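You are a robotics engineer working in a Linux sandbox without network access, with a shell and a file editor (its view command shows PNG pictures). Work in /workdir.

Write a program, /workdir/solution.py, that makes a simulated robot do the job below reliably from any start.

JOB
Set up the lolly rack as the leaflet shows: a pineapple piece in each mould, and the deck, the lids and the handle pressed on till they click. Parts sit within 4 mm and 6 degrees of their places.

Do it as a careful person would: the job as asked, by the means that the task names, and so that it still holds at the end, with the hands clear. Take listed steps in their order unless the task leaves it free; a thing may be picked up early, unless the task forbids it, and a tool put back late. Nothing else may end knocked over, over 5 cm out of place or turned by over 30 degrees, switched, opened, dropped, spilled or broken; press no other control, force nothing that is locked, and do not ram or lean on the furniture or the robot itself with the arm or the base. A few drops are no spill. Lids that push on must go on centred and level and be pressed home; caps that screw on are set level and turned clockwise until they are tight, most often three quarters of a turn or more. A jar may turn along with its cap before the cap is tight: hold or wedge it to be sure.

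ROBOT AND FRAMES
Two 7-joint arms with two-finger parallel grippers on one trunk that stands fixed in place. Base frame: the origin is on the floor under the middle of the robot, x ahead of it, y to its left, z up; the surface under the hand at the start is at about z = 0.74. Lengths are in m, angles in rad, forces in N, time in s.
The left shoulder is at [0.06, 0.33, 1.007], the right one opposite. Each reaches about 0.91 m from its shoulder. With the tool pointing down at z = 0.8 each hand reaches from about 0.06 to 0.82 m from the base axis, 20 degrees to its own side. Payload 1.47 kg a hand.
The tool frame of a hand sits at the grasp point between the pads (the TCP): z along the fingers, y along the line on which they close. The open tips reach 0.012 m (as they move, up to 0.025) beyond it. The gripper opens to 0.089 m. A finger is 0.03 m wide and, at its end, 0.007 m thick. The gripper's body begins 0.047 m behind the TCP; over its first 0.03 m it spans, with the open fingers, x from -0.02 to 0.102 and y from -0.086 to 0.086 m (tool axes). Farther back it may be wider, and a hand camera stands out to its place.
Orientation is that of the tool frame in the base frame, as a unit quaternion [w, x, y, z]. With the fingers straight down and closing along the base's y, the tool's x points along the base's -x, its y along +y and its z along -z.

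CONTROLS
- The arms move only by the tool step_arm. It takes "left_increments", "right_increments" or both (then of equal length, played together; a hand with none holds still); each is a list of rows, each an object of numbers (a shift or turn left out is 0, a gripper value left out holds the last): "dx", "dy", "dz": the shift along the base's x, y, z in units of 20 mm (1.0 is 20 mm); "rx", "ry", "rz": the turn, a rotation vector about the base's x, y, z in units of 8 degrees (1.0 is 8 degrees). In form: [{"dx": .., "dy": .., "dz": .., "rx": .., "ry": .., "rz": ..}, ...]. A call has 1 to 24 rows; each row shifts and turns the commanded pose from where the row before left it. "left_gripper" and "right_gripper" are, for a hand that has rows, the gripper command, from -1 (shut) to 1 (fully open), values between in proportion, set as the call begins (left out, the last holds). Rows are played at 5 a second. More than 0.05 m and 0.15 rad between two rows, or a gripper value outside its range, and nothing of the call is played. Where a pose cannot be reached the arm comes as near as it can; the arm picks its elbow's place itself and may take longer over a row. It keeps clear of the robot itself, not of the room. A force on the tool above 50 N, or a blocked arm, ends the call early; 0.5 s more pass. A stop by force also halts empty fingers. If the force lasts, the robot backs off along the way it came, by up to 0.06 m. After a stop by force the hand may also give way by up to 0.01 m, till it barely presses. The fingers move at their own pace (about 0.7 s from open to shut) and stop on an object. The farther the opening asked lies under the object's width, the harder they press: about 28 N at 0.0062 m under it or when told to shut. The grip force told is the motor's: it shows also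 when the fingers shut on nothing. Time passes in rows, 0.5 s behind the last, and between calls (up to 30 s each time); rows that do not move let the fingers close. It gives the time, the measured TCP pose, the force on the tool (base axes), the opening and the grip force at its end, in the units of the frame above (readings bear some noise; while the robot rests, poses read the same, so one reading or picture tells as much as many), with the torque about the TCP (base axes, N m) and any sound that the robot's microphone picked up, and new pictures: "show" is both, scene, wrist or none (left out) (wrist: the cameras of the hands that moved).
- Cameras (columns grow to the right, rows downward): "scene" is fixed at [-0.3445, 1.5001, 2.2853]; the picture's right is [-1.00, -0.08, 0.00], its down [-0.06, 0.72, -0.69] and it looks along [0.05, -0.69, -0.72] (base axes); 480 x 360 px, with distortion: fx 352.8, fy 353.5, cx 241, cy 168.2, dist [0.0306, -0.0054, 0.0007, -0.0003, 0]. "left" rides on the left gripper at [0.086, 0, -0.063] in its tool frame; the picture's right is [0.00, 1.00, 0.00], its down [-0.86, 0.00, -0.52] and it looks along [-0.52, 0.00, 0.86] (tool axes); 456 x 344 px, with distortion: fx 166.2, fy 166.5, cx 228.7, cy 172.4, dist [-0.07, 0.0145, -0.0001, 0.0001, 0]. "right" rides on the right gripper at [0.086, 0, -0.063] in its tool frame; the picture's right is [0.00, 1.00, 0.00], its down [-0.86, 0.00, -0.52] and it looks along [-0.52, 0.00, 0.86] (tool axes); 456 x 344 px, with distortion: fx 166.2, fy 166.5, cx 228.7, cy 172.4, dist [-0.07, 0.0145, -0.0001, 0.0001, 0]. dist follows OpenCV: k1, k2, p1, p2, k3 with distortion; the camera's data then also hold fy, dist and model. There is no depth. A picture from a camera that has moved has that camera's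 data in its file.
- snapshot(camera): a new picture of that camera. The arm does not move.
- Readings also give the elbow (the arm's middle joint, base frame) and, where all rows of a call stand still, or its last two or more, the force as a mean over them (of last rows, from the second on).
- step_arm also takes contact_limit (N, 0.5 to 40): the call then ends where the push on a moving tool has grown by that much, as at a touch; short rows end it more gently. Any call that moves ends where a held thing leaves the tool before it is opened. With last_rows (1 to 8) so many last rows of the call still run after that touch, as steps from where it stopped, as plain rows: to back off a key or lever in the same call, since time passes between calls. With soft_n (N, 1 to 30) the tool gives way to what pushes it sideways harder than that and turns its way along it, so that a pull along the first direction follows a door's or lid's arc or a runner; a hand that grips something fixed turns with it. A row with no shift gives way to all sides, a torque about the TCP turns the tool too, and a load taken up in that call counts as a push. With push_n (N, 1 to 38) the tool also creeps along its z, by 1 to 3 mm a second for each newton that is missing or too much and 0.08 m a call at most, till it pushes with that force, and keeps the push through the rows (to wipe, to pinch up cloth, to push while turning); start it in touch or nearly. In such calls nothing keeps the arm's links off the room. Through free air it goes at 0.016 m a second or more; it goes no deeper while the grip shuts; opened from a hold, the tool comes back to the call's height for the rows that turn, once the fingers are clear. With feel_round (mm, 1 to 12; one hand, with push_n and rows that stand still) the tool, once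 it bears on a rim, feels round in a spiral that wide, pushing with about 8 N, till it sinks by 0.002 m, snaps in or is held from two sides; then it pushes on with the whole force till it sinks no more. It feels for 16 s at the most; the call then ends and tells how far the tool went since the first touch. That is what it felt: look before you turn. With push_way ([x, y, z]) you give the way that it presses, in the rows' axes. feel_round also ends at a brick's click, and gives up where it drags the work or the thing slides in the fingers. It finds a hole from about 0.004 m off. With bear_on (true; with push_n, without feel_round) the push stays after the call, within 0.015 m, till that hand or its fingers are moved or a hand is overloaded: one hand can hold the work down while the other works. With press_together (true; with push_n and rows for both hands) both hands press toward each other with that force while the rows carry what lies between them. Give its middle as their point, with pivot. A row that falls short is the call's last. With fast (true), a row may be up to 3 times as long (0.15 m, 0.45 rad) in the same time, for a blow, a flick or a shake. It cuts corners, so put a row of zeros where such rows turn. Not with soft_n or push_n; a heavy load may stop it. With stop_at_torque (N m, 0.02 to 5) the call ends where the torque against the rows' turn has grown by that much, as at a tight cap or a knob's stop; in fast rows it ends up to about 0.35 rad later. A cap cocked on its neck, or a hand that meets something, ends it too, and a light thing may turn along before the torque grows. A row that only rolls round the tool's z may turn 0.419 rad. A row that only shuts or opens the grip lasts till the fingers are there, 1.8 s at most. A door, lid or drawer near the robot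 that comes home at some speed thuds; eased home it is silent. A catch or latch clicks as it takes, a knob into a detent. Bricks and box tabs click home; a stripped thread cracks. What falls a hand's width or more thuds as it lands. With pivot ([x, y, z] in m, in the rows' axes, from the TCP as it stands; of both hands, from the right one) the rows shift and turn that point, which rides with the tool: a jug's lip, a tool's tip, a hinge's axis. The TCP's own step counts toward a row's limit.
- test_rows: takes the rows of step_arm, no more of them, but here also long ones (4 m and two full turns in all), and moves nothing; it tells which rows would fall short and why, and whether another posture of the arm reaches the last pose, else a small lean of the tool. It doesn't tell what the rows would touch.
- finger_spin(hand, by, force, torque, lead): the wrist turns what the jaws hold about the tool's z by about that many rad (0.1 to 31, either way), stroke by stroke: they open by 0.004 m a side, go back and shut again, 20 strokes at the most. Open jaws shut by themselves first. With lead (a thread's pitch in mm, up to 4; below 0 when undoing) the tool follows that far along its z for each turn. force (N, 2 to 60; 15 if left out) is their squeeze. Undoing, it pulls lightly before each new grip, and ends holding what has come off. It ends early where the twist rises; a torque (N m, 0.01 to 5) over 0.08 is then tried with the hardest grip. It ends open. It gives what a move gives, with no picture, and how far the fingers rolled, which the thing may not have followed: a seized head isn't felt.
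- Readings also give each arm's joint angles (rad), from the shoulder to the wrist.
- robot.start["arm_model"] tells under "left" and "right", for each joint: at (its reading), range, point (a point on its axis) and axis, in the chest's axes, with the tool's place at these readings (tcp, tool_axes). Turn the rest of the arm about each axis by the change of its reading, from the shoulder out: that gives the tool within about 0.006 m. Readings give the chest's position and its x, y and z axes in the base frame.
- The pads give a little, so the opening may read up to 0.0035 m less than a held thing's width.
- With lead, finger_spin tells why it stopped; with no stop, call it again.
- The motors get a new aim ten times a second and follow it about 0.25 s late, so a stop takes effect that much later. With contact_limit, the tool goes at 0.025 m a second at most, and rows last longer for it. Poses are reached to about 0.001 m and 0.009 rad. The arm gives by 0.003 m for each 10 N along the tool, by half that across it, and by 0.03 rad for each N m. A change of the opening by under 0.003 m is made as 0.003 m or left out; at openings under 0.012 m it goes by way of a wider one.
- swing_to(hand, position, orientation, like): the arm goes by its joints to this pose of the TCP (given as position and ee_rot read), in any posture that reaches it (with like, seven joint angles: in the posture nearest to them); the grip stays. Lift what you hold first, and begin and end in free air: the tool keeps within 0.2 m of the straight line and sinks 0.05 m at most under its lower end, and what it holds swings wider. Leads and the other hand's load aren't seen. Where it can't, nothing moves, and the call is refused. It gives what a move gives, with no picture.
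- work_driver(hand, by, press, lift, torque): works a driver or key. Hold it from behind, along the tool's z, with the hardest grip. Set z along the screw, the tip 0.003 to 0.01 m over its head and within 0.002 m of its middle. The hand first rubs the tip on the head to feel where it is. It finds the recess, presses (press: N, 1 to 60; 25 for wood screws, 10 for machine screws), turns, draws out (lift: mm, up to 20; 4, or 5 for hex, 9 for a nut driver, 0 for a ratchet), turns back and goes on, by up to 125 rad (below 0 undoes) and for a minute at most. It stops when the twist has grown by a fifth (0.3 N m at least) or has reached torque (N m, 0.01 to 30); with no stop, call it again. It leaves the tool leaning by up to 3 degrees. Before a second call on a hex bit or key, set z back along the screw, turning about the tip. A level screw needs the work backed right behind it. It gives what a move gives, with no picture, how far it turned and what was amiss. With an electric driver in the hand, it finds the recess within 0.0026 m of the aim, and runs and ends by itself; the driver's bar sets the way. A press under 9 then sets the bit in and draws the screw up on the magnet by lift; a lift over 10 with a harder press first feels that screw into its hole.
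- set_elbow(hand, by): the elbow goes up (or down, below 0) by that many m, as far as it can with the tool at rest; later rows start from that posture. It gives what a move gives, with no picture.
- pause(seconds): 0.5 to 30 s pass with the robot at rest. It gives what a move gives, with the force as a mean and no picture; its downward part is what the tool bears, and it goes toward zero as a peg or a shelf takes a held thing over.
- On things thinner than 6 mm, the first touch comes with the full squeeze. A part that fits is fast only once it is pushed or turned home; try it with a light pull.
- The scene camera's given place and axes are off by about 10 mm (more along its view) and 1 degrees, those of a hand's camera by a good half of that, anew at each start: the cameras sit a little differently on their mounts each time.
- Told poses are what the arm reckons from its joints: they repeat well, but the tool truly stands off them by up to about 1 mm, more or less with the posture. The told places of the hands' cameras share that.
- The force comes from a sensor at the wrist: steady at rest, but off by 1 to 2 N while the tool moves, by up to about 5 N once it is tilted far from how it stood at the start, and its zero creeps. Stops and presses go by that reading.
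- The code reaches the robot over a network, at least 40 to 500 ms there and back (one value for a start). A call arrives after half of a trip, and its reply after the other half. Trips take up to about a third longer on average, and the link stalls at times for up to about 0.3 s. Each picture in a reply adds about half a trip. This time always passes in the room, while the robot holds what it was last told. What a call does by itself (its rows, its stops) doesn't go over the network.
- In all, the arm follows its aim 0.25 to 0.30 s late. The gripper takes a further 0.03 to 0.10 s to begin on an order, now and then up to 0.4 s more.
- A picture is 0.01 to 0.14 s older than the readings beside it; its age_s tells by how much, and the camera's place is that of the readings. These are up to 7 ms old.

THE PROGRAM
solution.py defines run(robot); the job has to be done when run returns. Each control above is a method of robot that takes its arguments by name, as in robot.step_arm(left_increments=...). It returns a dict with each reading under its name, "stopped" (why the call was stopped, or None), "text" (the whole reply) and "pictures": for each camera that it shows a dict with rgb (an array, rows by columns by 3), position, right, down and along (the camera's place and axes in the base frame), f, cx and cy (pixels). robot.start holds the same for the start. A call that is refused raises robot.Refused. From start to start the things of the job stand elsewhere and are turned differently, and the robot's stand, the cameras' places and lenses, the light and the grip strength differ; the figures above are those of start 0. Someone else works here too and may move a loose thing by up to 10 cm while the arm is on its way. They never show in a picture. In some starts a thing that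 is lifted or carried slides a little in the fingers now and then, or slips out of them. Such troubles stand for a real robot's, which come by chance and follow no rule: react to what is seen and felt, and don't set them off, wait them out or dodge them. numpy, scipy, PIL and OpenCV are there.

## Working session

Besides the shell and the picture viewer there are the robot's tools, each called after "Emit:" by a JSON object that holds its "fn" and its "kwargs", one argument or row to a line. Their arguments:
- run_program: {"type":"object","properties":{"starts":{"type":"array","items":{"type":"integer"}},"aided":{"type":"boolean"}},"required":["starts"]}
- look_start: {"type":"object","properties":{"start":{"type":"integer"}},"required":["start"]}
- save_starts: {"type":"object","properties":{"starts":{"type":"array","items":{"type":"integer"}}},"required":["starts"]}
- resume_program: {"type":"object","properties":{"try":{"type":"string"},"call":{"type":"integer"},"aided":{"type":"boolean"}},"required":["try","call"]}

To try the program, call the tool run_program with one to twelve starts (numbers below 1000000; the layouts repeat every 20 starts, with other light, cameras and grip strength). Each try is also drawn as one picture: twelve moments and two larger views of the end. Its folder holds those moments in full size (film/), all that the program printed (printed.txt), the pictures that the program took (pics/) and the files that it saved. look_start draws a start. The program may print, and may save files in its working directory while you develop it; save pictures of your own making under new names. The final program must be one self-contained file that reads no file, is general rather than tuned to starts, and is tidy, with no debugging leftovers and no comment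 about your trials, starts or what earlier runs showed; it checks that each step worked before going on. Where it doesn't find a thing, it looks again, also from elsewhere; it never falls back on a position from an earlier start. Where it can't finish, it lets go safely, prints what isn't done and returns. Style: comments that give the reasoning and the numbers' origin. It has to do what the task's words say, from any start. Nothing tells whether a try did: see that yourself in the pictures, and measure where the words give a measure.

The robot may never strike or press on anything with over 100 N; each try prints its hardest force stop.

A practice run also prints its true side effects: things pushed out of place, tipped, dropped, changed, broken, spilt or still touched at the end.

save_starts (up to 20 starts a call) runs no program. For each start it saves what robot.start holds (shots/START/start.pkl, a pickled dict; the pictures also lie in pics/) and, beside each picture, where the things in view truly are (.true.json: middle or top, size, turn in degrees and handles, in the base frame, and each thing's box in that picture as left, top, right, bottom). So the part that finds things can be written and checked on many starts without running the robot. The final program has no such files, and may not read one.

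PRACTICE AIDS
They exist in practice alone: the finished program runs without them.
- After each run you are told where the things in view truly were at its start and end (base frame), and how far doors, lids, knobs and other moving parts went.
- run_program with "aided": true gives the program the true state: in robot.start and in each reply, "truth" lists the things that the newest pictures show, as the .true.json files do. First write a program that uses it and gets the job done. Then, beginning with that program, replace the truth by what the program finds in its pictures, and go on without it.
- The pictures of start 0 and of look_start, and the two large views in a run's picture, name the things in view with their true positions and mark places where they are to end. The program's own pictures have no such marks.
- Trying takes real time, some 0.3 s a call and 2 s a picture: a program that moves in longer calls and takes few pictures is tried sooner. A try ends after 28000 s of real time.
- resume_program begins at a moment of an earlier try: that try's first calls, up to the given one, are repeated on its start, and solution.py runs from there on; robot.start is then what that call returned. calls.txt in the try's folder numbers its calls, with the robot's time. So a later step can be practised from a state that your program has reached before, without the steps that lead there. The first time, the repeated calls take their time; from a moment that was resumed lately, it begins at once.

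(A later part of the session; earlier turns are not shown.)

```bash
cd /workdir && cat src/c_vision.py
```

```text
# ------------------------------------------------------------------------------------------------
# Seeing
# ------------------------------------------------------------------------------------------------

# Mixes of red, green and blue that are about 0 on grey and high on the part, to locate edges by.
CONTRAST = {'yellow': (.5, .5, -1), 'green': (-.5, 1, -.5), 'blue': (-.5, -.5, 1), 'red': (1, -1.3, .3),
            'wood': (1, 0, -1), 'rim': (0, 0, 1)}


def sample(image, pixels, outside=0):
    """Interpolated values of an image at any array of pixel positions."""
    flat = np.ascontiguousarray(pixels.reshape(-1, 2), np.float32)
    rows = np.resize(flat, (len(flat) // 1024 + 1, 1024, 2))
    values = cv2.remap(image, rows, None, cv2.INTER_LINEAR, borderValue=outside)
    return values.ravel()[:len(flat)].reshape(pixels.shape[:-1])


def ramp(value, low, high):
    return np.clip((value - low) / (high - low), 0, 1)


class View:
    """One picture of a hand's camera, with what the robot and the known things hide in it."""
    ray_tables = {}

    def __init__(self, picture, hand, robot_boxes):
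        self.hand, self.tool, self.robot_boxes = hand, hand.pose, robot_boxes
        u, _, v = np.linalg.svd(np.c_[picture['right'], picture['down'], picture['along']])
        self.told = frame(picture['position'], u @ v)
        self.focal = np.array([picture['f'], picture.get('fy', picture['f'])])
        self.centre = np.array([picture['cx'], picture['cy']]) - 0.5      # told from the pixels' corners
        self.dist = np.array(picture.get('dist', np.zeros(5)), float)
        rgb = np.asarray(picture['rgb'], np.float32)
        self.height, self.width = rgb.shape[:2]
        # The table is grey and fills most of the view, so its pixels tell the colour cast.
        few = rgb[::4, ::4].reshape(-1, 3)
        grey = few[(np.ptp(few, axis=1) < 0.2 * few.max(1)) & (few.min(1) > 70) & (few.max(1) < 235)]
        cast = np.median(grey / grey.mean(1, keepdims=True), axis=0) if len(grey) > 200 else 1
        self.rgb = (rgb / cast).astype(np.float32)
        self.maps, self.depth = {}, None

    @property
    def pose(self):
        return self.told @ self.hand.mount_fix

    def project(self, points, pose=None):
        pose = self.pose if pose is None else pose
        q = (points - pose[:3, 3]) @ pose[:3, :3]
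        ahead = np.maximum(q[..., 2], 0.4 * np.hypot(q[..., 0], q[..., 1]) + 1e-6)
        x, y = q[..., 0] / ahead, q[..., 1] / ahead
        k1, k2, p1, p2, k3 = self.dist
        r2 = x * x + y * y
        radial = 1 + r2 * (k1 + r2 * (k2 + r2 * k3))
        return np.stack([x * radial + 2 * p1 * x * y + p2 * (r2 + 2 * x * x),
                         y * radial + 2 * p2 * x * y + p1 * (r2 + 2 * y * y)], -1) * self.focal + self.centre

    def rays(self):
        key = (self.width, *self.focal, *self.centre, *self.dist)
        if key not in self.ray_tables:
            pixels = np.dstack(np.meshgrid(np.arange(self.width), np.arange(self.height))).astype(float)
            flat = cv2.undistortPoints(((pixels - self.centre) / self.focal).reshape(-1, 1, 2), np.eye(3), self.dist)
            self.ray_tables[key] = unit(np.c_[flat[:, 0], np.ones(len(flat))]).astype(np.float32)
        return self.ray_tables[key]

    def hide(self, boxes=()):
        """Note for each pixel how far off the first box is, the robot's own included."""
        rays, depth = self.rays(), np.full(self.width * self.height, 9, np.float32)
        for pose, half in self.robot_boxes + list(boxes):
            local = inv(pose) @ self.pose
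            start, size = local[:3, 3], np.linalg.norm(half)
            if (np.abs(start) < half + 0.004).all():
                continue
            # Only rays that meet the ball around the box can meet the box.
            along = rays @ (-local[:3, :3].T @ start).astype(np.float32)
            some = np.flatnonzero(along > np.sqrt(start @ start - size ** 2) if start @ start > size ** 2 else along < 9)
            slope = 1 / (local[:3, :3] @ rays[some].T + 1e-9)
            a, b = (-half - start)[:, None] * slope, (half - start)[:, None] * slope
            enter, leave = np.minimum(a, b).max(0), np.maximum(a, b).min(0)
            depth[some] = np.minimum(depth[some], np.where((enter < leave) & (enter > 0), enter, 9))
        self.depth = cv2.erode(depth.reshape(self.height, self.width), np.ones((5, 5), np.uint8))
        self.depth[:2] = self.depth[-2:] = self.depth[:, :2] = self.depth[:, -2:] = 0
        return self

    def sees(self, points, pixels=None, slack=0.004):
        pixels = self.project(points) if pixels is None else pixels
        return np.linalg.norm(points - self.pose[:3, 3], axis=-1) < sample(self.depth, np.round(pixels)) + slack

    def colour(self, name):
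        """How surely each pixel has this colour, 0 to 1. Ratios make it independent of the light;
        the ramps lie midway between the parts' colours and those of table, trays and wood."""
        if name not in self.maps:
            r, g, b = cv2.split(cv2.GaussianBlur(self.rgb, (0, 0), 0.5))
            hue = (g - b) / np.maximum(r - b, 1)                # red 0.1, wood 0.55, yellow 0.8
            if name == 'green':
                share = ramp((g - np.maximum(r, b)) / (g + 25), 0.07, 0.19)
            elif name == 'blue':
                share = ramp((b - np.maximum(r, 0.8 * g)) / (b + 25), 0.13, 0.25)
            elif name == 'yellow':
                share = ramp((np.minimum(r, g) - b) / (r + 25), 0.2, 0.34) * ramp(hue, 0.58, 0.66) * ramp(r - 0.8 * g, 0, 10)
            elif name == 'red':
                share = ramp((r - g) / (r + 25), 0.22, 0.38) * ramp(-hue, -0.42, -0.3)
            elif name == 'wood':
                share = ramp((r - b) / (r + 25), 0.1, 0.22) * ramp(hue, 0.3, 0.4) * ramp(-hue, -0.74, -0.66)
            else:
                pale = np.minimum(np.minimum(r, g), b)
                around = cv2.morphologyEx(pale, cv2.MORPH_OPEN, cv2.getStructuringElement(cv2.MORPH_ELLIPSE, (9, 9)))
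                share = ramp((pale - around) / (pale + 25), 0.04, 0.14) * ramp(pale, 90, 130)
            self.maps[name] = share.astype(np.float32)
        return self.maps[name]

    def contrast(self, name):
        if (name, 'edge') not in self.maps:
            self.maps[name, 'edge'] = self.rgb @ np.array(CONTRAST[name], np.float32)
        return self.maps[name, 'edge']

    def silhouette(self, part, T, fine=1):
        """The part's mask, `fine` times finer than the picture, and the pixel of its corner."""
        solids = [self.project(apply(T, solid)) for solid in part.solids]
        faces = [[self.project(apply(T, ring)) for ring in face] for face in part.faces]
        every = np.vstack(solids + [face[0] for face in faces])
        size = np.array([self.width, self.height])
        corner = np.clip(np.floor(every.min(0)) - 4, 0, size - 1).astype(int)
        span = np.clip(np.ceil(every.max(0)) + 5, 1, size).astype(int) - corner
        mask = np.zeros(np.maximum(span[::-1], 1) * fine, np.uint8)

        def sixteenths(pixels):
            return np.round((pixels - corner + 0.5) * fine * 16 - 8).astype(np.int32)
        for solid in solids:
            cv2.fillConvexPoly(mask, cv2.convexHull(sixteenths(solid)), 1, shift=4)
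        for face in faces:
            cv2.fillPoly(mask, [sixteenths(ring) for ring in face], 1, shift=4)
        return mask, corner

    def outline(self, part, T):
        """Those edge points of the part that show as its outline: indices, pixels, outward normals."""
        points = apply(T, part.points)
        pixels = self.project(points)
        along = unit(self.project(points + 1e-4 * part.tangents @ T[:3, :3].T) - pixels)
        normals = along[:, ::-1] * (1, -1)
        shown = self.sees(points, pixels)
        if part.solids and shown.any():
            mask, corner = self.silhouette(part, T, 4)

            def inside(step):
                return sample(mask, np.round((pixels + step * normals - corner + 0.5) * 4 - 0.5)).astype(int)
            outward = inside(-0.4) - inside(0.4)
            normals = normals * outward[:, None]
            shown &= (outward != 0) & (inside(2) == 0) & (inside(-1.2) == 1)
        return np.flatnonzero(shown), pixels[shown], normals[shown]

    def edges(self, part, T, reach):
        """Look across the expected outline for the real one. Gives the points' indices, the
        pixels found, the normals, and how many points should have shown."""
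        index, pixels, normals = self.outline(part, T)
        # Close by, a pixel is finer than the shapes are known, so all is measured in larger steps.
        zoom = np.maximum(1, 0.19 / np.linalg.norm(apply(T, part.points[index]) - self.pose[:3, 3], axis=1))[:, None]
        normals = normals * zoom
        steps = np.arange(-reach - 3, reach + 3.01, 0.5)
        across = pixels[:, None] + steps[:, None] * normals[:, None]
        profile, share = sample(self.contrast(part.colour), across), sample(self.colour(part.colour), across)
        if part.colour == 'rim':
            strength = profile[:, 5:-5] - (profile[:, :-10] + profile[:, 10:]) / 2
            likely = (share[:, 5:-5] > 0.4) | (zoom > 1.2)
        else:
            strength = profile[:, 3:-7] - profile[:, 7:-3]
            likely = (np.maximum(share[:, 1:-9], share[:, 3:-7]) > 0.5) & (share[:, 10:] < 0.5)
        steps = steps[5:-5]
        before, peak, after = strength[:, :-2], strength[:, 1:-1], strength[:, 2:]
        score = peak * np.exp(-0.5 * (steps[1:-1] / reach) ** 2)
        score *= likely[:, 1:-1] & (peak >= before) & (peak >= after) & (peak > 6)
        rows, best = np.arange(len(index)), score.argmax(1)
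        a, b, c = before[rows, best], peak[rows, best], after[rows, best]
        offset = steps[1:-1][best] + 0.25 * (a - c) / np.minimum(a - 2 * b + c, -1e-3)
        found = score[rows, best] > 0
        return index[found], (pixels + offset[:, None] * normals)[found], (normals / zoom ** 2)[found], len(index)


def small_move(x):
    return frame(x[:3], turn(x[3:6]))


def spread(x, y, z, rx, ry, rz):
    """How far a pose may be off along (mm) and about (degrees) its own axes."""
    return np.array([x * MM, y * MM, z * MM, rx * DEG, ry * DEG, rz * DEG])


ANY = spread(20, 20, 20, 20, 20, 20)
RESTING = spread(20, 20, 1, 0.3, 0.3, 15)
MOUNT = spread(7, 7, 10, 0.7, 0.7, 0.7)       # as the robot's data sheet gives it


class Fit:
    """A part's pose, how many points of its outline should show there, and how many were found."""

    def __init__(self, pose, expected, count):
        self.pose, self.expected, self.count, self.support = pose, expected, count, count / max(expected, 1)

    def good(self, support=0.6, count=20):
        return self.support >= support and self.count >= count


def fit_together(views, items, reaches=(6, 4, 3, 2, 2), calibrate=None):
    """Move each (part, pose, spread) till its outline lies on the edges in the views. With
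    `calibrate`, the true mount of that hand's camera is found along with the poses."""
    sigma = np.concatenate([item[2] for item in items] + [MOUNT] * bool(calibrate))
    x = np.zeros(len(sigma))
    if calibrate:
        x[-6:] = np.r_[calibrate.mount_fix[:3, 3], turn_of(calibrate.mount_fix[:3, :3])]

    def pose(k):
        return items[k][1] @ small_move(x[6 * k:6 * k + 6])

    def misses(k, view, index, pixels, normals):
        points = apply(pose(k), items[k][0].points[index])
        return ((view.project(points) - pixels) * normals).sum(1)

    for reach in reaches:
        found = [(k, view, view.edges(items[k][0], pose(k), reach)) for k in range(len(items)) for view in views]
        tolerated = max(0.35, reach / 4)
        for _ in range(3):
            normal, pull = np.diag(1 / sigma ** 2), -x / sigma ** 2
            for k, view, (index, pixels, normals, _) in found:
                if not len(index):
                    continue
                miss, points = misses(k, view, index, pixels, normals), items[k][0].points[index]
                world = apply(pose(k), points)
                # Change of each miss with a shift of its point along the base's axes.
                slope = np.stack([((view.project(world + 1e-5 * axis) - pixels) * normals).sum(1) - miss
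                                  for axis in (X, Y, Z)], 1) / 1e-5
                jacobian = np.zeros((len(miss), len(x)))
                own = slope @ pose(k)[:3, :3]
                jacobian[:, 6 * k:6 * k + 6] = np.c_[slope @ items[k][1][:3, :3], np.cross(points, own)]
                if calibrate:
                    seen = slope @ view.pose[:3, :3]
                    jacobian[:, -6:] = -np.c_[seen, np.cross(apply(inv(view.pose), world), seen)]
                # Neighbouring edge points err alike, so each counts as if it were 1 px unsure.
                weight = 1 / (1 + (miss / tolerated) ** 2)
                normal += jacobian.T @ (jacobian * weight[:, None])
                pull -= jacobian.T @ (miss * weight)
            x += np.linalg.solve(normal, pull)
            if calibrate:
                calibrate.mount_fix = small_move(x[-6:])
    hits, expected = np.zeros((2, len(items)))
    for k, view, (index, pixels, normals, shown) in found:
        hits[k] += (np.abs(misses(k, view, index, pixels, normals)) < 1).sum()
        expected[k] += shown
    return [Fit(pose(k), expected[k], hits[k]) for k in range(len(items))]


def fit(views, part, T, unsure=RESTING, reaches=(6, 4, 3, 2, 2)):
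    return fit_together(views, [(part, T, unsure)], reaches)[0]


WORKSPACE = ((0.15, 1.05), (-0.65, 0.9))


def search(views, part, z, area=WORKSPACE, cell=0.003, yaws=np.arange(-180, 0, 6), least=0.45, most=1, spacing=0.03):
    """Level poses of a part at height z, best first: its marks are slid over maps of the table
    that hold, for each colour and height, how well the views agree on that colour there."""
    margin = int(max(np.linalg.norm(np.vstack(m[2:]), axis=1).max() for m in part.marks) * MM / cell) + 2
    xs, ys = (np.arange(low - margin * cell, high + margin * cell, cell) for low, high in area)
    layers = []
    for colour, height, on, off in part.marks:
        points = lattice(xs, ys, [z + height * MM])
        total, count = np.zeros((2, len(points)), np.float32)
        for view in views:
            pixels = view.project(points)
            seen = view.sees(points, pixels)
            total += seen * sample(view.colour(colour), pixels)
            count += seen
        layer = (total / np.maximum(count, 1)).reshape(len(xs), len(ys))
        if colour == 'rim':
            layer = cv2.dilate(layer, np.ones((3, 3), np.uint8))
        layers.append(cv2.GaussianBlur(layer, (0, 0), 0.7))
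    shape = len(xs) - 2 * margin, len(ys) - 2 * margin
    best, best_yaw = np.full(shape, -1, np.float32), np.zeros(shape)
    counts = [sum(len(mark[k]) for mark in part.marks) for k in (2, 3)]
    for yaw in yaws * DEG:
        score = np.zeros(shape, np.float32)
        for layer, (_, _, on, off) in zip(layers, part.marks):
            for points, weight in ((on, 1 / counts[0]), (off, -1 / counts[1])):
                for i, j in np.round(points @ turn(Z * yaw)[:2, :2].T * MM / cell).astype(int) + margin:
                    score += np.float32(weight) * layer[i:i + shape[0], j:j + shape[1]]
        best_yaw[score > best] = yaw
        best = np.maximum(best, score)
    poses = []
    while len(poses) < most and best.max() > least:
        i, j = np.unravel_index(best.argmax(), shape)
        poses.append(level(xs[i + margin], ys[j + margin], z, best_yaw[i, j]))
        cv2.circle(best, (int(j), int(i)), int(spacing / cell), -1, -1)
    return poses


def around(T, radius):
    return tuple((T[k, 3] - radius, T[k, 3] + radius) for k in (0, 1))


def hull(views, colour, low, high, cell, grow=0):
    """Which cells of a block of space have the colour in every view that sees them, two at least."""
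    spans = [np.arange(a, b, cell) for a, b in zip(low, high)]
    points = lattice(*spans)
    alive, count = np.arange(len(points)), np.zeros(len(points), int)
    for view in views:
        pixels = view.project(points[alive])
        share = cv2.dilate(view.colour(colour), np.ones((2 * grow + 1,) * 2, np.uint8))
        seen = view.sees(points[alive], pixels, slack=0)
        count[alive] += seen
        alive = alive[~seen | (sample(share, pixels) > 0.3)]
    filled = np.zeros(len(points), bool)
    filled[alive] = count[alive] >= max(2, len(views) // 3)
    return filled.reshape([len(span) for span in spans])


def clumps(views, colour, area, known=(), least=12, top=0.1):
    """The middles of the lumps of a colour that the known boxes do not account for, largest first."""
    low, cell = np.array([area[0][0], area[1][0], TABLE + 0.004]), 0.005
    filled = hull(views, colour, low, (area[0][1], area[1][1], TABLE + top), cell, grow=1)
    cells = np.argwhere(filled)
    filled[tuple(cells[distance(low + cells * cell, known) < 0.012].T)] = False
    labels, count = ndimage.label(ndimage.binary_dilation(filled))
    groups = sorted((np.argwhere(filled & (labels == k + 1)) for k in range(count)), key=len, reverse=True)
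    return [low + cell * group.mean(0) for group in groups if len(group) >= least]


def locate(views, part, point, solid=(), taken=(), tries=6):
    """The pose of a part that lies anyhow near a point. Random poses are bred till the part's edges
    lie within the space that has its colour; the best few are then fitted to the pictures."""
    size = np.linalg.norm(part.points, axis=1).max()
    cell, low = size / 26, point - 1.5 * size
    filled = hull(views, part.colour, low, point + 1.5 * size, cell)
    cells = low + cell * np.argwhere(filled)
    free = (distance(cells, list(solid) + [TABLE_BOX]) > -0.001) & (distance(cells, taken) > 0.001)
    filled[filled] = free
    seeds = cells[free & (np.linalg.norm(cells - point, axis=1) < 0.6 * size)]
    if len(seeds) < 10:
        return Fit(frame(point), 0, 0)
    outside = np.minimum(ndimage.distance_transform_edt(~filled), 5)
    chance = np.random.default_rng(len(seeds))
    body = chance.permutation(part.points)
    picks = [0]
    for _ in range(47):             # 48 edge points, each as far as can be from those before
        picks.append(np.linalg.norm(body[:, None] - body[picks], axis=-1).min(1).argmax())
    middle = body.mean(0)

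    def misfit(places, turns):
        index = ((body[picks] - middle) @ turns.as_matrix().swapaxes(1, 2) + places[:, None] - low) / cell
        return ndimage.map_coordinates(outside, index.transpose(2, 0, 1), order=1, cval=5).mean(1)

    places, turns = chance.choice(seeds, 6000), Rotation.from_quat(chance.normal(size=(6000, 4)))
    cost = misfit(places, turns)
    for k in range(50):
        if k in (0, 10, 25):
            keep = np.argsort(cost)[:len(cost) // 4]
            places, turns, cost = places[keep], turns[keep], cost[keep]
        step = chance.normal(size=(len(cost), 6)) * 0.25 * 0.95 ** k
        new_places, new_turns = places + step[:, :3] * size / 4, Rotation.from_rotvec(step[:, 3:]) * turns
        new_cost = misfit(new_places, new_turns)
        better = (new_cost < cost)[:, None]
        places, cost = np.where(better, new_places, places), np.minimum(cost, new_cost)
        turns = Rotation.from_quat(np.where(better, new_turns.as_quat(), turns.as_quat()))
    poses = []
    for k in np.argsort(cost):
        T = frame(places[k], turns[k].as_matrix()) @ frame(-middle)
        gaps = np.array([apart(twin_nearest(T, other), other) for other in poses]).reshape(-1, 2)
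        if len(poses) < tries and (gaps / (0.008, 25 * DEG)).max(1).min(initial=2) > 1:
            poses.append(T)
    fits = [fit(views, part, T, ANY, (5, 3, 2)) for T in poses]
    return fit(views, part, max(fits, key=lambda f: f.support * f.count).pose, ANY, (3, 2, 2))
```

```bash
cd /workdir && cat src/d_arm.py src/e_scene.py
```

```text
# ------------------------------------------------------------------------------------------------
# Moving
# ------------------------------------------------------------------------------------------------

class Trouble(Exception):
    """A step did not go as planned; the caller looks again and starts it anew."""


class Slipped(Trouble):
    def __init__(self, hand):
        super().__init__(f'the {hand.load.name} slipped from the {hand.name} hand')
        hand.load.last_seen, hand.grasp = hand.load_pose[:3, 3], None


class Arm:
    """The joints of one arm, to judge which poses it reaches with ease."""

    def __init__(self, model, chest):
        self.at, self.range = np.array(model['at']), np.array(model['range'])
        self.points, self.axes = apply(chest, model['point']), unit(np.array(model['axis']) @ chest[:3, :3].T)
        self.tool = chest @ frame(model['tcp'], np.array(model['tool_axes']).T)
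        self.shoulder = self.points[1]
        # Elbow up and wrist straight: the posture that the arm keeps to when it has the choice.
        self.easy = self.at * (1, 0, 0, 1, 0, 1, 0)
        self.easy_place = self.forward(self.easy[None])[0][0, :3, 3]

    def forward(self, angles):
        """The tool's poses, and each joint's axis and a point on it."""
        T, axes, points = np.tile(np.eye(4), (len(angles), 1, 1)), [], []
        for axis, point, by in zip(self.axes, self.points, (angles - self.at).T):
            axes.append(T[:, :3, :3] @ axis)
            points.append(T[:, :3, :3] @ point + T[:, :3, 3])
            joint = np.tile(np.eye(4), (len(angles), 1, 1))
            joint[:, :3, :3] = turn(by[:, None] * axis)
            joint[:, :3, 3] = point - joint[:, :3, :3] @ point
            T = T @ joint
        return T @ self.tool, np.stack(axes, 1), np.stack(points, 1)

    def solve(self, poses):
        """Joint angles for the poses, and the strain of each: 0 is easy, 1 or more is out of reach."""
        poses = np.asarray(poses)
        out, ahead = poses[:, :3, 3] - 0.2 * poses[:, :3, 2] - self.shoulder, self.easy_place - self.shoulder
        easy = np.tile(self.easy, (len(poses), 1))
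        easy[:, 0] += self.axes[0, 2] * (np.arctan2(out[:, 1], out[:, 0]) - np.arctan2(ahead[1], ahead[0]))
        q = easy.copy()
        for k in range(16):
            # Six joints bring the tool's place and z axis there; the seventh then gives the twist.
            T, axes, points = self.forward(q)
            miss = np.c_[poses[:, :3, 3] - T[:, :3, 3], 0.3 * (poses[:, :3, 2] - T[:, :3, 2])]
            slope = np.concatenate([np.cross(axes, T[:, None, :3, 3] - points),
                                    0.3 * np.cross(axes, T[:, None, :3, 2])], -1)[:, :6]
            ease = 0.002 * (k < 10) * np.array([0, 0, 1, 0, 0.3, 0])
            pull = (slope @ miss[..., None])[..., 0] + ease * (easy - q)[:, :6]
            step = np.linalg.solve(slope @ slope.swapaxes(1, 2) + np.diag(ease + 0.0006), pull[..., None])[..., 0]
            q[:, :6] = np.clip(q[:, :6] + np.clip(step, -0.4, 0.4), *self.range[:6].T * 0.95)
        q[:, 6] = np.arctan2((np.cross(T[:, :3, 0], poses[:, :3, 0]) * axes[:, 6]).sum(1),
                             (T[:, :3, 0] * poses[:, :3, 0]).sum(1))
        stretch = np.linalg.norm(points[:, 5] - self.shoulder, axis=1)      # 0.649 with a straight arm
        strain = np.max([ramp(stretch, 0.56, 0.636), ramp(-stretch, -0.26, -0.15), ramp(np.abs(q[:, 6]), 2.2, 2.9),
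                         ramp(np.abs(q[:, 4]), 1.4, 2.4), ramp(np.linalg.norm(miss, axis=1), 0.002, 0.004)], 0)
        return q, strain


def between(A, B, step=0.035, extra_twist=0.0):
    """Poses from A to B in rows of at most `step` and 0.13 rad. The tool's z swings the short way;
    a whole extra turn about it lets the wrist go round the other way."""
    swing = unit(np.cross(A[:3, 2], B[:3, 2])) * np.arccos(np.clip(A[:3, 2] @ B[:3, 2], -1, 1))
    twist = turn_of((turn(swing) @ A[:3, :3]).T @ B[:3, :3])[2] + extra_twist
    shift = B[:3, 3] - A[:3, 3]
    n = int(max(np.linalg.norm(shift) / step, np.hypot(np.linalg.norm(swing), twist) / 0.13)) + 1
    return [frame(A[:3, 3] + s * shift, turn(s * swing) @ A[:3, :3] @ turn(s * twist * Z))
            for s in np.arange(1, n + 1) / n]


def through(corners, step=0.025):
    """Poses along straight lines; a still row at each corner keeps the arm from cutting it."""
    return [T for A, B in zip(corners, corners[1:]) if not np.allclose(A, B) for T in between(A, B, step) + [B]]


def rows_through(poses):
    """step_arm's rows, in its units of 20 mm and 8 degrees, from the first pose through the rest."""
    steps = [np.r_[(B[:3, 3] - A[:3, 3]) / 0.02, turn_of(B[:3, :3] @ A[:3, :3].T) / (8 * DEG)]
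             for A, B in zip(poses, poses[1:])]
    return [dict(zip(('dx', 'dy', 'dz', 'rx', 'ry', 'rz'), map(float, step))) for step in steps]


def backed(poses, by):
    return poses @ frame(-Z * by)


def lifted(poses, by):
    return frame(Z * by) @ poses


HOVER = 0.05        # a hand comes and goes straight along its fingers for this far
DOWN = np.diag([-1.0, 1.0, -1.0])
CAMERA = np.array([0.086, 0, -0.063])
# Stiffness of the joints in N m per rad, from how far the tool gives under a known push.
STIFFNESS = np.array([700, 700, 650, 650, 70, 70, 70])


class Hand:
    def __init__(self, robot, name):
        self.robot, self.name, self.other = robot, name, None
        start = robot.start
        self.arm = Arm(start['arm_model'][name], frame(start['chest position'], np.array(start['chest axes']).T))
        self.side = np.sign(self.arm.shoulder[1])
        self.mount_fix = np.eye(4)
        self.grasp, self.sounds = None, ''
        self.read(start)
        self.aim = self.pose

    def read(self, reply):
        w, x, y, z = reply[self.name + '_ee_rot']
        self.pose = frame(reply[self.name + '_position'], Rotation.from_quat([x, y, z, w]).as_matrix())
        self.gap, self.squeeze = reply[self.name + '_finger_gap'], reply[self.name + '_grip_force']
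        self.wrench = np.r_[reply[self.name + '_force'], reply[self.name + '_ft_torque']]
        self.joints = np.array(reply[self.name + '_joint angles'])

    @property
    def load(self):
        return self.grasp and self.grasp.grips.part

    @property
    def load_pose(self):
        return self.pose @ inv(self.grasp.held)

    def boxes(self):
        return gripper_boxes(self.gap) + (placed(inv(self.grasp.held), self.load.boxes) if self.load else [])

    def call(self, control, **arguments):
        try:
            reply = control(**arguments)
        except self.robot.Refused as reason:
            raise Trouble(f'the {self.name} hand may not move so: {reason}')
        self.sounds += reply.get('heard') or ''
        for hand in (self, self.other):
            hand.read(reply)
        return reply['stopped']

    def send(self, poses, **options):
        """One call of step_arm through the poses; gives the reason if it stopped early."""
        stopped = self.call(self.robot.step_arm, **{self.name + '_increments': rows_through([self.aim] + poses)}, **options)
        # Rows add to the commanded pose, which a stop puts where the tool is.
        self.aim = self.pose if stopped else poses[-1]
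        for hand in (self, self.other):
            if hand.load and (hand.gap < max(hand.grasp.grips.width - 0.012, 0.001) or hand.squeeze < 0.6):
                raise Slipped(hand)
        return stopped

    def play(self, poses, **options):
        while poses:
            stopped = self.send(poses[:24], **options)
            way, angle = apart(self.aim, self.pose)
            if way > 0.0025 or angle > 1.5 * DEG:
                self.aim = self.pose
            if stopped or way > 0.03:
                return stopped or 'out of reach'
            poses = poses[24:] and between(self.aim, poses[24]) + poses[25:]
        return None

    def follow(self, poses, exact=False, **options):
        """Go through the poses, with two still rows to settle, and make sure of the arrival. The
        joints stick by about 0.5 mm and 0.4 degrees; for an exact arrival that is commanded on top."""
        stopped = self.play(poses + poses[-1:] * 2, **options)
        for _ in range(2):
            if stopped or (np.array(apart(self.pose, poses[-1])) < np.array([1.5 * MM, 0.7 * DEG]) / (1 + 2 * exact)).all():
                break
            self.aim = self.pose
            stopped = self.play(between(self.aim, poses[-1], 0.005) + poses[-1:] * 2, **options)
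        way, angle = apart(self.pose, poses[-1])
        if stopped or way > 0.004 or angle > 2.5 * DEG:
            raise Trouble(f'the {self.name} hand did not get there: {stopped or "out of reach"}')

    def straight(self, target, step=0.012, **options):
        self.follow(between(self.aim, target, step), **options)

    def open_to(self, gap):
        """The command runs in proportion from -1 (shut) to 1 (open)."""
        self.play([self.aim], **{self.name + '_gripper': float(np.clip(2 * gap / OPEN - 1, -1, 1))})

    def pinch(self, grips):
        """Shut the fingers and make sure that they hold something of the right width. Fruit dents
        from about 7 N; asking for 1.7 mm less than its width gives about 4 N."""
        part = grips.part
        asked = grips.width - 0.0017 if part is PIECE else 0
        self.open_to(asked)
        while self.squeeze < 1.5 and asked > 0.011:
            asked -= 0.003
            self.open_to(asked)
        if self.squeeze < 1.5 or self.gap < 0.001 or abs(self.gap - grips.width) > 0.004 and part is not PIECE:
            raise Trouble(f'the {self.name} hand did not get hold of the {part.name}')

    def let_go(self, grips):
        """Open and draw back along the fingers."""
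        self.grasp = None
        self.open_to(grips.opening)
        self.play(between(self.aim, backed(self.aim, HOVER), 0.01) + [backed(self.aim, HOVER)] * 2)

    def press(self, point, idle):
        """Push the held part straight down through a point, harder by steps, till it clicks. The
        joints are springs, so a command straight down would also push sideways and drag the rack:
        the command leads the tool by just as much as the springs give under the wanted force."""
        rest, self.sounds = self.pose, ''
        for force in (5, 12, 22, 30, 36, 41, 45):
            T, axes, points = (value[0] for value in self.arm.forward(self.joints[None]))
            jacobian = np.c_[np.cross(axes, T[:3, 3] - points), axes]
            wanted = force * np.r_[Z, np.cross(point - self.pose[:3, 3], Z)]
            # Side forces are taken back by 60 % a step only, as the joints' stiffness is not known better.
            missing = (wanted - self.wrench + idle) * (0.6, 0.6, 1, 0.6, 0.6, 0.6)
            lead = -jacobian.T @ (jacobian @ missing / STIFFNESS)
            lead += np.r_[rest[:2, 3] - self.pose[:2, 3], 0, turn_of(rest[:3, :3] @ self.pose[:3, :3].T)]
            target = frame(self.aim[:3, 3] + lead[:3], turn(lead[3:]) @ self.aim[:3, :3])
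            clicked = 'snap' in self.sounds
            if self.send(between(self.aim, target, 0.003) + [target] * 2) or clicked:
                break
        self.send(between(self.aim, self.pose, 0.005) + [self.pose] * 2)
        return 'snap' in self.sounds

    def reaches(self, poses):
        """Ask the robot whether it could go through these poses from where it is."""
        picks = np.unique(np.linspace(0, len(poses) - 1, 24).round().astype(int))
        try:
            reply = self.robot.test_rows(**{self.name + '_increments': rows_through([self.aim] + [poses[k] for k in picks])})
        except self.robot.Refused:
            return False
        return 'short' not in reply['text']

    def routes(self, target, obstacles):
        """Free ways to the target, the shorter first: straight, or up and perhaps back, across and down."""
        ends, boxes = np.array([self.aim, target]), self.boxes()
        # What an end lies within is judged apart, so that it does not excuse meeting anything else.
        within = [clearance(ends, boxes, [obstacle]).min() < 0 for obstacle in obstacles]
        groups = [[obstacle for obstacle, kind in zip(obstacles, within) if kind == wanted] for wanted in (True, False)]
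        at_ends = [clearance(ends, boxes, group) - 0.002 for group in groups]

        def free(poses):
            """20 mm of room are kept, but for the last bit at an end that has less."""
            away = np.linalg.norm(np.array(poses)[:, None, :3, 3] - ends[:, :3, 3], axis=-1)
            return all((clearance(poses, boxes, group) >= np.minimum((room + 0.1 * away).min(1), 0.02)).all()
                       for group, room in zip(groups, at_ends))

        def climb(T, height, back):
            towards = unit((self.arm.shoulder - T[:3, 3]) * (1, 1, 0))
            for corner in (T, lifted(T, 0.05), backed(T, 0.06), backed(T, 0.12)):
                corners = [T, corner, shifted(corner, Z * max(height - corner[2, 3], 0) + back * towards)]
                if free([T] + through(corners, 0.01)):
                    return corners
            return None

        low, high = np.sort(ends[:, 2, 3])
        for height, back in [(0, 0), (max(low + 0.05, 0.93), 0), (0.98, 0.05), (high + 0.06, 0), (1.04, 0.1), (1.12, 0.17)]:
            up, down = climb(self.aim, height, back), climb(target, height, back)
            for extra in (0, 2 * np.pi, -2 * np.pi) if up and down else ():
                if free(between(up[-1], down[-1], 0.015, extra)):
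                    yield through(up, 0.035) + between(up[-1], down[-1], 0.035, extra) + down[-1:] + through(down[::-1])

    def route(self, target, obstacles, then=()):
        """A way to the target that is free and in reach, also for the poses that are to follow."""
        for poses in self.routes(target, list(obstacles) + [TABLE_BOX] + placed(self.other.pose, self.other.boxes())):
            twist = np.unwrap(np.r_[self.joints[6], self.arm.solve(poses)[0][:, 6]])
            if np.abs(twist[1:]).max() < 3.3 and abs(twist[-1]) < np.pi and self.reaches(poses + list(then)):
                return poses
        return None

    def unwind(self):
        """In rows the shoulder's first and third joints drift against each other till one is at its
        end. A swing on the spot, in free air, brings the easy posture back."""
        easy = self.arm.solve([self.pose])[0][0]
        if np.abs(easy - self.joints).max() > 0.9:
            x, y, z, w = Rotation.from_matrix(self.pose[:3, :3]).as_quat().tolist()
            self.call(self.robot.swing_to, hand=self.name, position=self.pose[:3, 3].tolist(), orientation=[w, x, y, z], like=easy.tolist())
            self.aim = self.pose

    def view(self):
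        picture = self.robot.snapshot(camera=self.name)['pictures'][self.name]
        robot = placed(self.pose, gripper_boxes(self.gap)) + placed(self.other.pose, gripper_boxes(self.other.gap))
        return View(picture, self, robot)


# ------------------------------------------------------------------------------------------------
# Keeping track of the things on the table
# ------------------------------------------------------------------------------------------------

class Thing:
    """A part on the table. One that belongs to the rack also has its seat in the base's frame."""

    def __init__(self, part, pose, seat=None):
        self.part, self.pose, self.seat = part, pose, seat

    @property
    def boxes(self):
        return placed(self.pose, self.part.boxes)


# Loose parts stand up to 105 mm tall, so above this slab the hand is safe before they are known.
CLUTTER = box((100, 1200), (-800, 1000), (0, 110), frame(Z * TABLE))
# The leaflet stands behind the work; till it is found, the hands keep out of all that room.
BACKDROP = box((680, 1200), (-800, 1000), (0, 290), frame(Z * TABLE))


def viewing_axes():
    leans = [np.zeros(3)] + [axis * angle * DEG for axis in (X, -X, Y, -Y) for angle in (18, 36, 54)]
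    return np.array([turn(Z * yaw * DEG) @ DOWN @ turn(lean) for yaw in range(0, 360, 15) for lean in leans])


VIEWING_AXES = viewing_axes()
# Lines of sight in the tool's axes that pass clear of the fingers and of the picture's rim.
SIGHT_LINES = unit(np.array([(-0.325, 0, 1), (0, 0, 1), (-0.1, 0.35, 1), (-0.1, -0.35, 1)]))


class Scene:
    def __init__(self, robot):
        self.things = []
        self.hands = self.left, self.right = Hand(robot, 'left'), Hand(robot, 'right')
        self.left.other, self.right.other = self.right, self.left

    def add(self, part, pose, seat=None):
        self.things.append(Thing(part, pose, seat))
        return self.things[-1]

    def all(self, part):
        return [thing for thing in self.things if thing.part is part]

    def loose(self, part):
        return [thing for thing in self.all(part) if thing.seat is None]

    def obstacles(self, *but):
        return [b for thing in self.things if thing not in but for b in thing.boxes]

    def keep_off(self):
        """Obstacles for moves that have no need to come near the table."""
        return self.obstacles() + [CLUTTER] + ([] if self.all(LEAFLET) else [BACKDROP])

    def screens(self, *but):
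        """What blocks or blurs a camera's sight, but for some things or hands' loads."""
        held = [Thing(hand.load, hand.load_pose) for hand in self.hands if hand.load and hand not in but]
        return [b for thing in self.things + held if thing not in but for b in thing.boxes]

    def screened(self, views, *but):
        return [view.hide(self.screens(*but)) for view in views]

    def park(self, hand):
        rest = frame((0.33, 0.5 * hand.side, 1.08), turn(Z * hand.side * 90 * DEG) @ DOWN)
        if apart(hand.pose, rest)[0] > 0.02:
            hand.follow(self.way(hand, rest, self.keep_off()))
            hand.unwind()

    @staticmethod
    def way(hand, target, obstacles, then=()):
        poses = hand.route(target, obstacles, then)
        if poses is None:
            raise Trouble(f'the {hand.name} hand finds no free way')
        return poses

    def travel(self, hand, target, obstacles, then=()):
        """Go to a pose; where no way leads there from here, start afresh from the parking place."""
        poses = hand.route(target, obstacles, then)
        if poses is None:
            self.park(hand)
        hand.follow(poses or self.way(hand, target, obstacles, then))

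    def free_hand(self, point):
        """The empty hand that is nearer to a point, with the other one out of its way."""
        hand = min(self.hands, key=lambda hand: np.linalg.norm(hand.arm.shoulder - point) + bool(hand.load))
        self.park(hand.other)
        if hand.gap < OPEN - 0.005:
            hand.open_to(OPEN)
        return hand

    def look(self, hand, point, earlier=(), near=0.2, but=(), steep=62, within=25, turned=0.0):
        """A view of a point from about `near` away and `steep` degrees above, from another side than
        the earlier views. With `turned`, the hand should also be turned otherwise than it was then."""
        axes, lines, ranges = (a.ravel() for a in np.indices((len(VIEWING_AXES), len(SIGHT_LINES), 3)))
        axes, ranges = VIEWING_AXES[axes], near * np.array([1, 1.25, 1.6])[ranges]
        sight = (axes @ SIGHT_LINES[lines, :, None])[..., 0]
        eyes = point - sight * ranges[:, None]
        poses = np.tile(np.eye(4), (len(axes), 1, 1))
        poses[:, :3, :3], poses[:, :3, 3] = axes, eyes - axes @ CAMERA

        def turned_from(T):
            return np.arccos(np.clip(((axes * T[:3, :3]).sum((1, 2)) - 1) / 2, -1, 1))
        cost = 0.35 * turned_from(hand.pose) + 2 * (ranges / near - 1) + 0.15 * (lines > 0)
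        cost += ((np.arcsin(np.minimum(-sight[:, 2], 1)) / DEG - steep) / within) ** 2 + 0.4 * (1 + axes[:, 2, 2])
        for view in earlier:
            angle = np.arccos(np.clip(sight @ unit(point - view.pose[:3, 3]), -1, 1))
            cost += 2.5 * ramp(-angle, -45 * DEG, 0) + turned * ramp(-turned_from(view.tool), -90 * DEG, 0)
        if hand.other.load:     # the other arm is at work, so the wrist keeps to its own side
            cost += 4 * ramp((point[1] - backed(poses, 0.2)[:, 1, 3]) * hand.side, -0.25, 0.05)
        cost[poses[:, 2, 3] < TABLE + 0.14] = np.inf
        order = np.argsort(cost)[:1500]
        poses, eyes, cost = poses[order], eyes[order], cost[order]
        strain, other = hand.arm.solve(poses)[1], placed(hand.other.pose, gripper_boxes(hand.other.gap))
        cost += strain + 99 * (strain > 0.9) + 99 * (clearance(poses, hand.boxes(), self.keep_off() + other) < 0.025)
        sight = point + np.linspace(0.15, 1, 18)[:, None, None] * (eyes - point)
        cost += 3 * (distance(sight, self.screens(hand, *but) + other) < 0.003).any(0)
        for k in np.argsort(cost)[:12]:
            way = hand.route(poses[k], self.keep_off()) if cost[k] < 99 else None
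            if way:
                hand.follow(way)
                return hand.view().hide(self.screens(*but))
        raise Trouble(f'the {hand.name} camera cannot be brought to look at {point.round(2)}')

    def inspect(self, hand, point, count, **options):
        views = []
        while len(views) < count:
            views.append(self.look(hand, point, views, **options))
        return views
```

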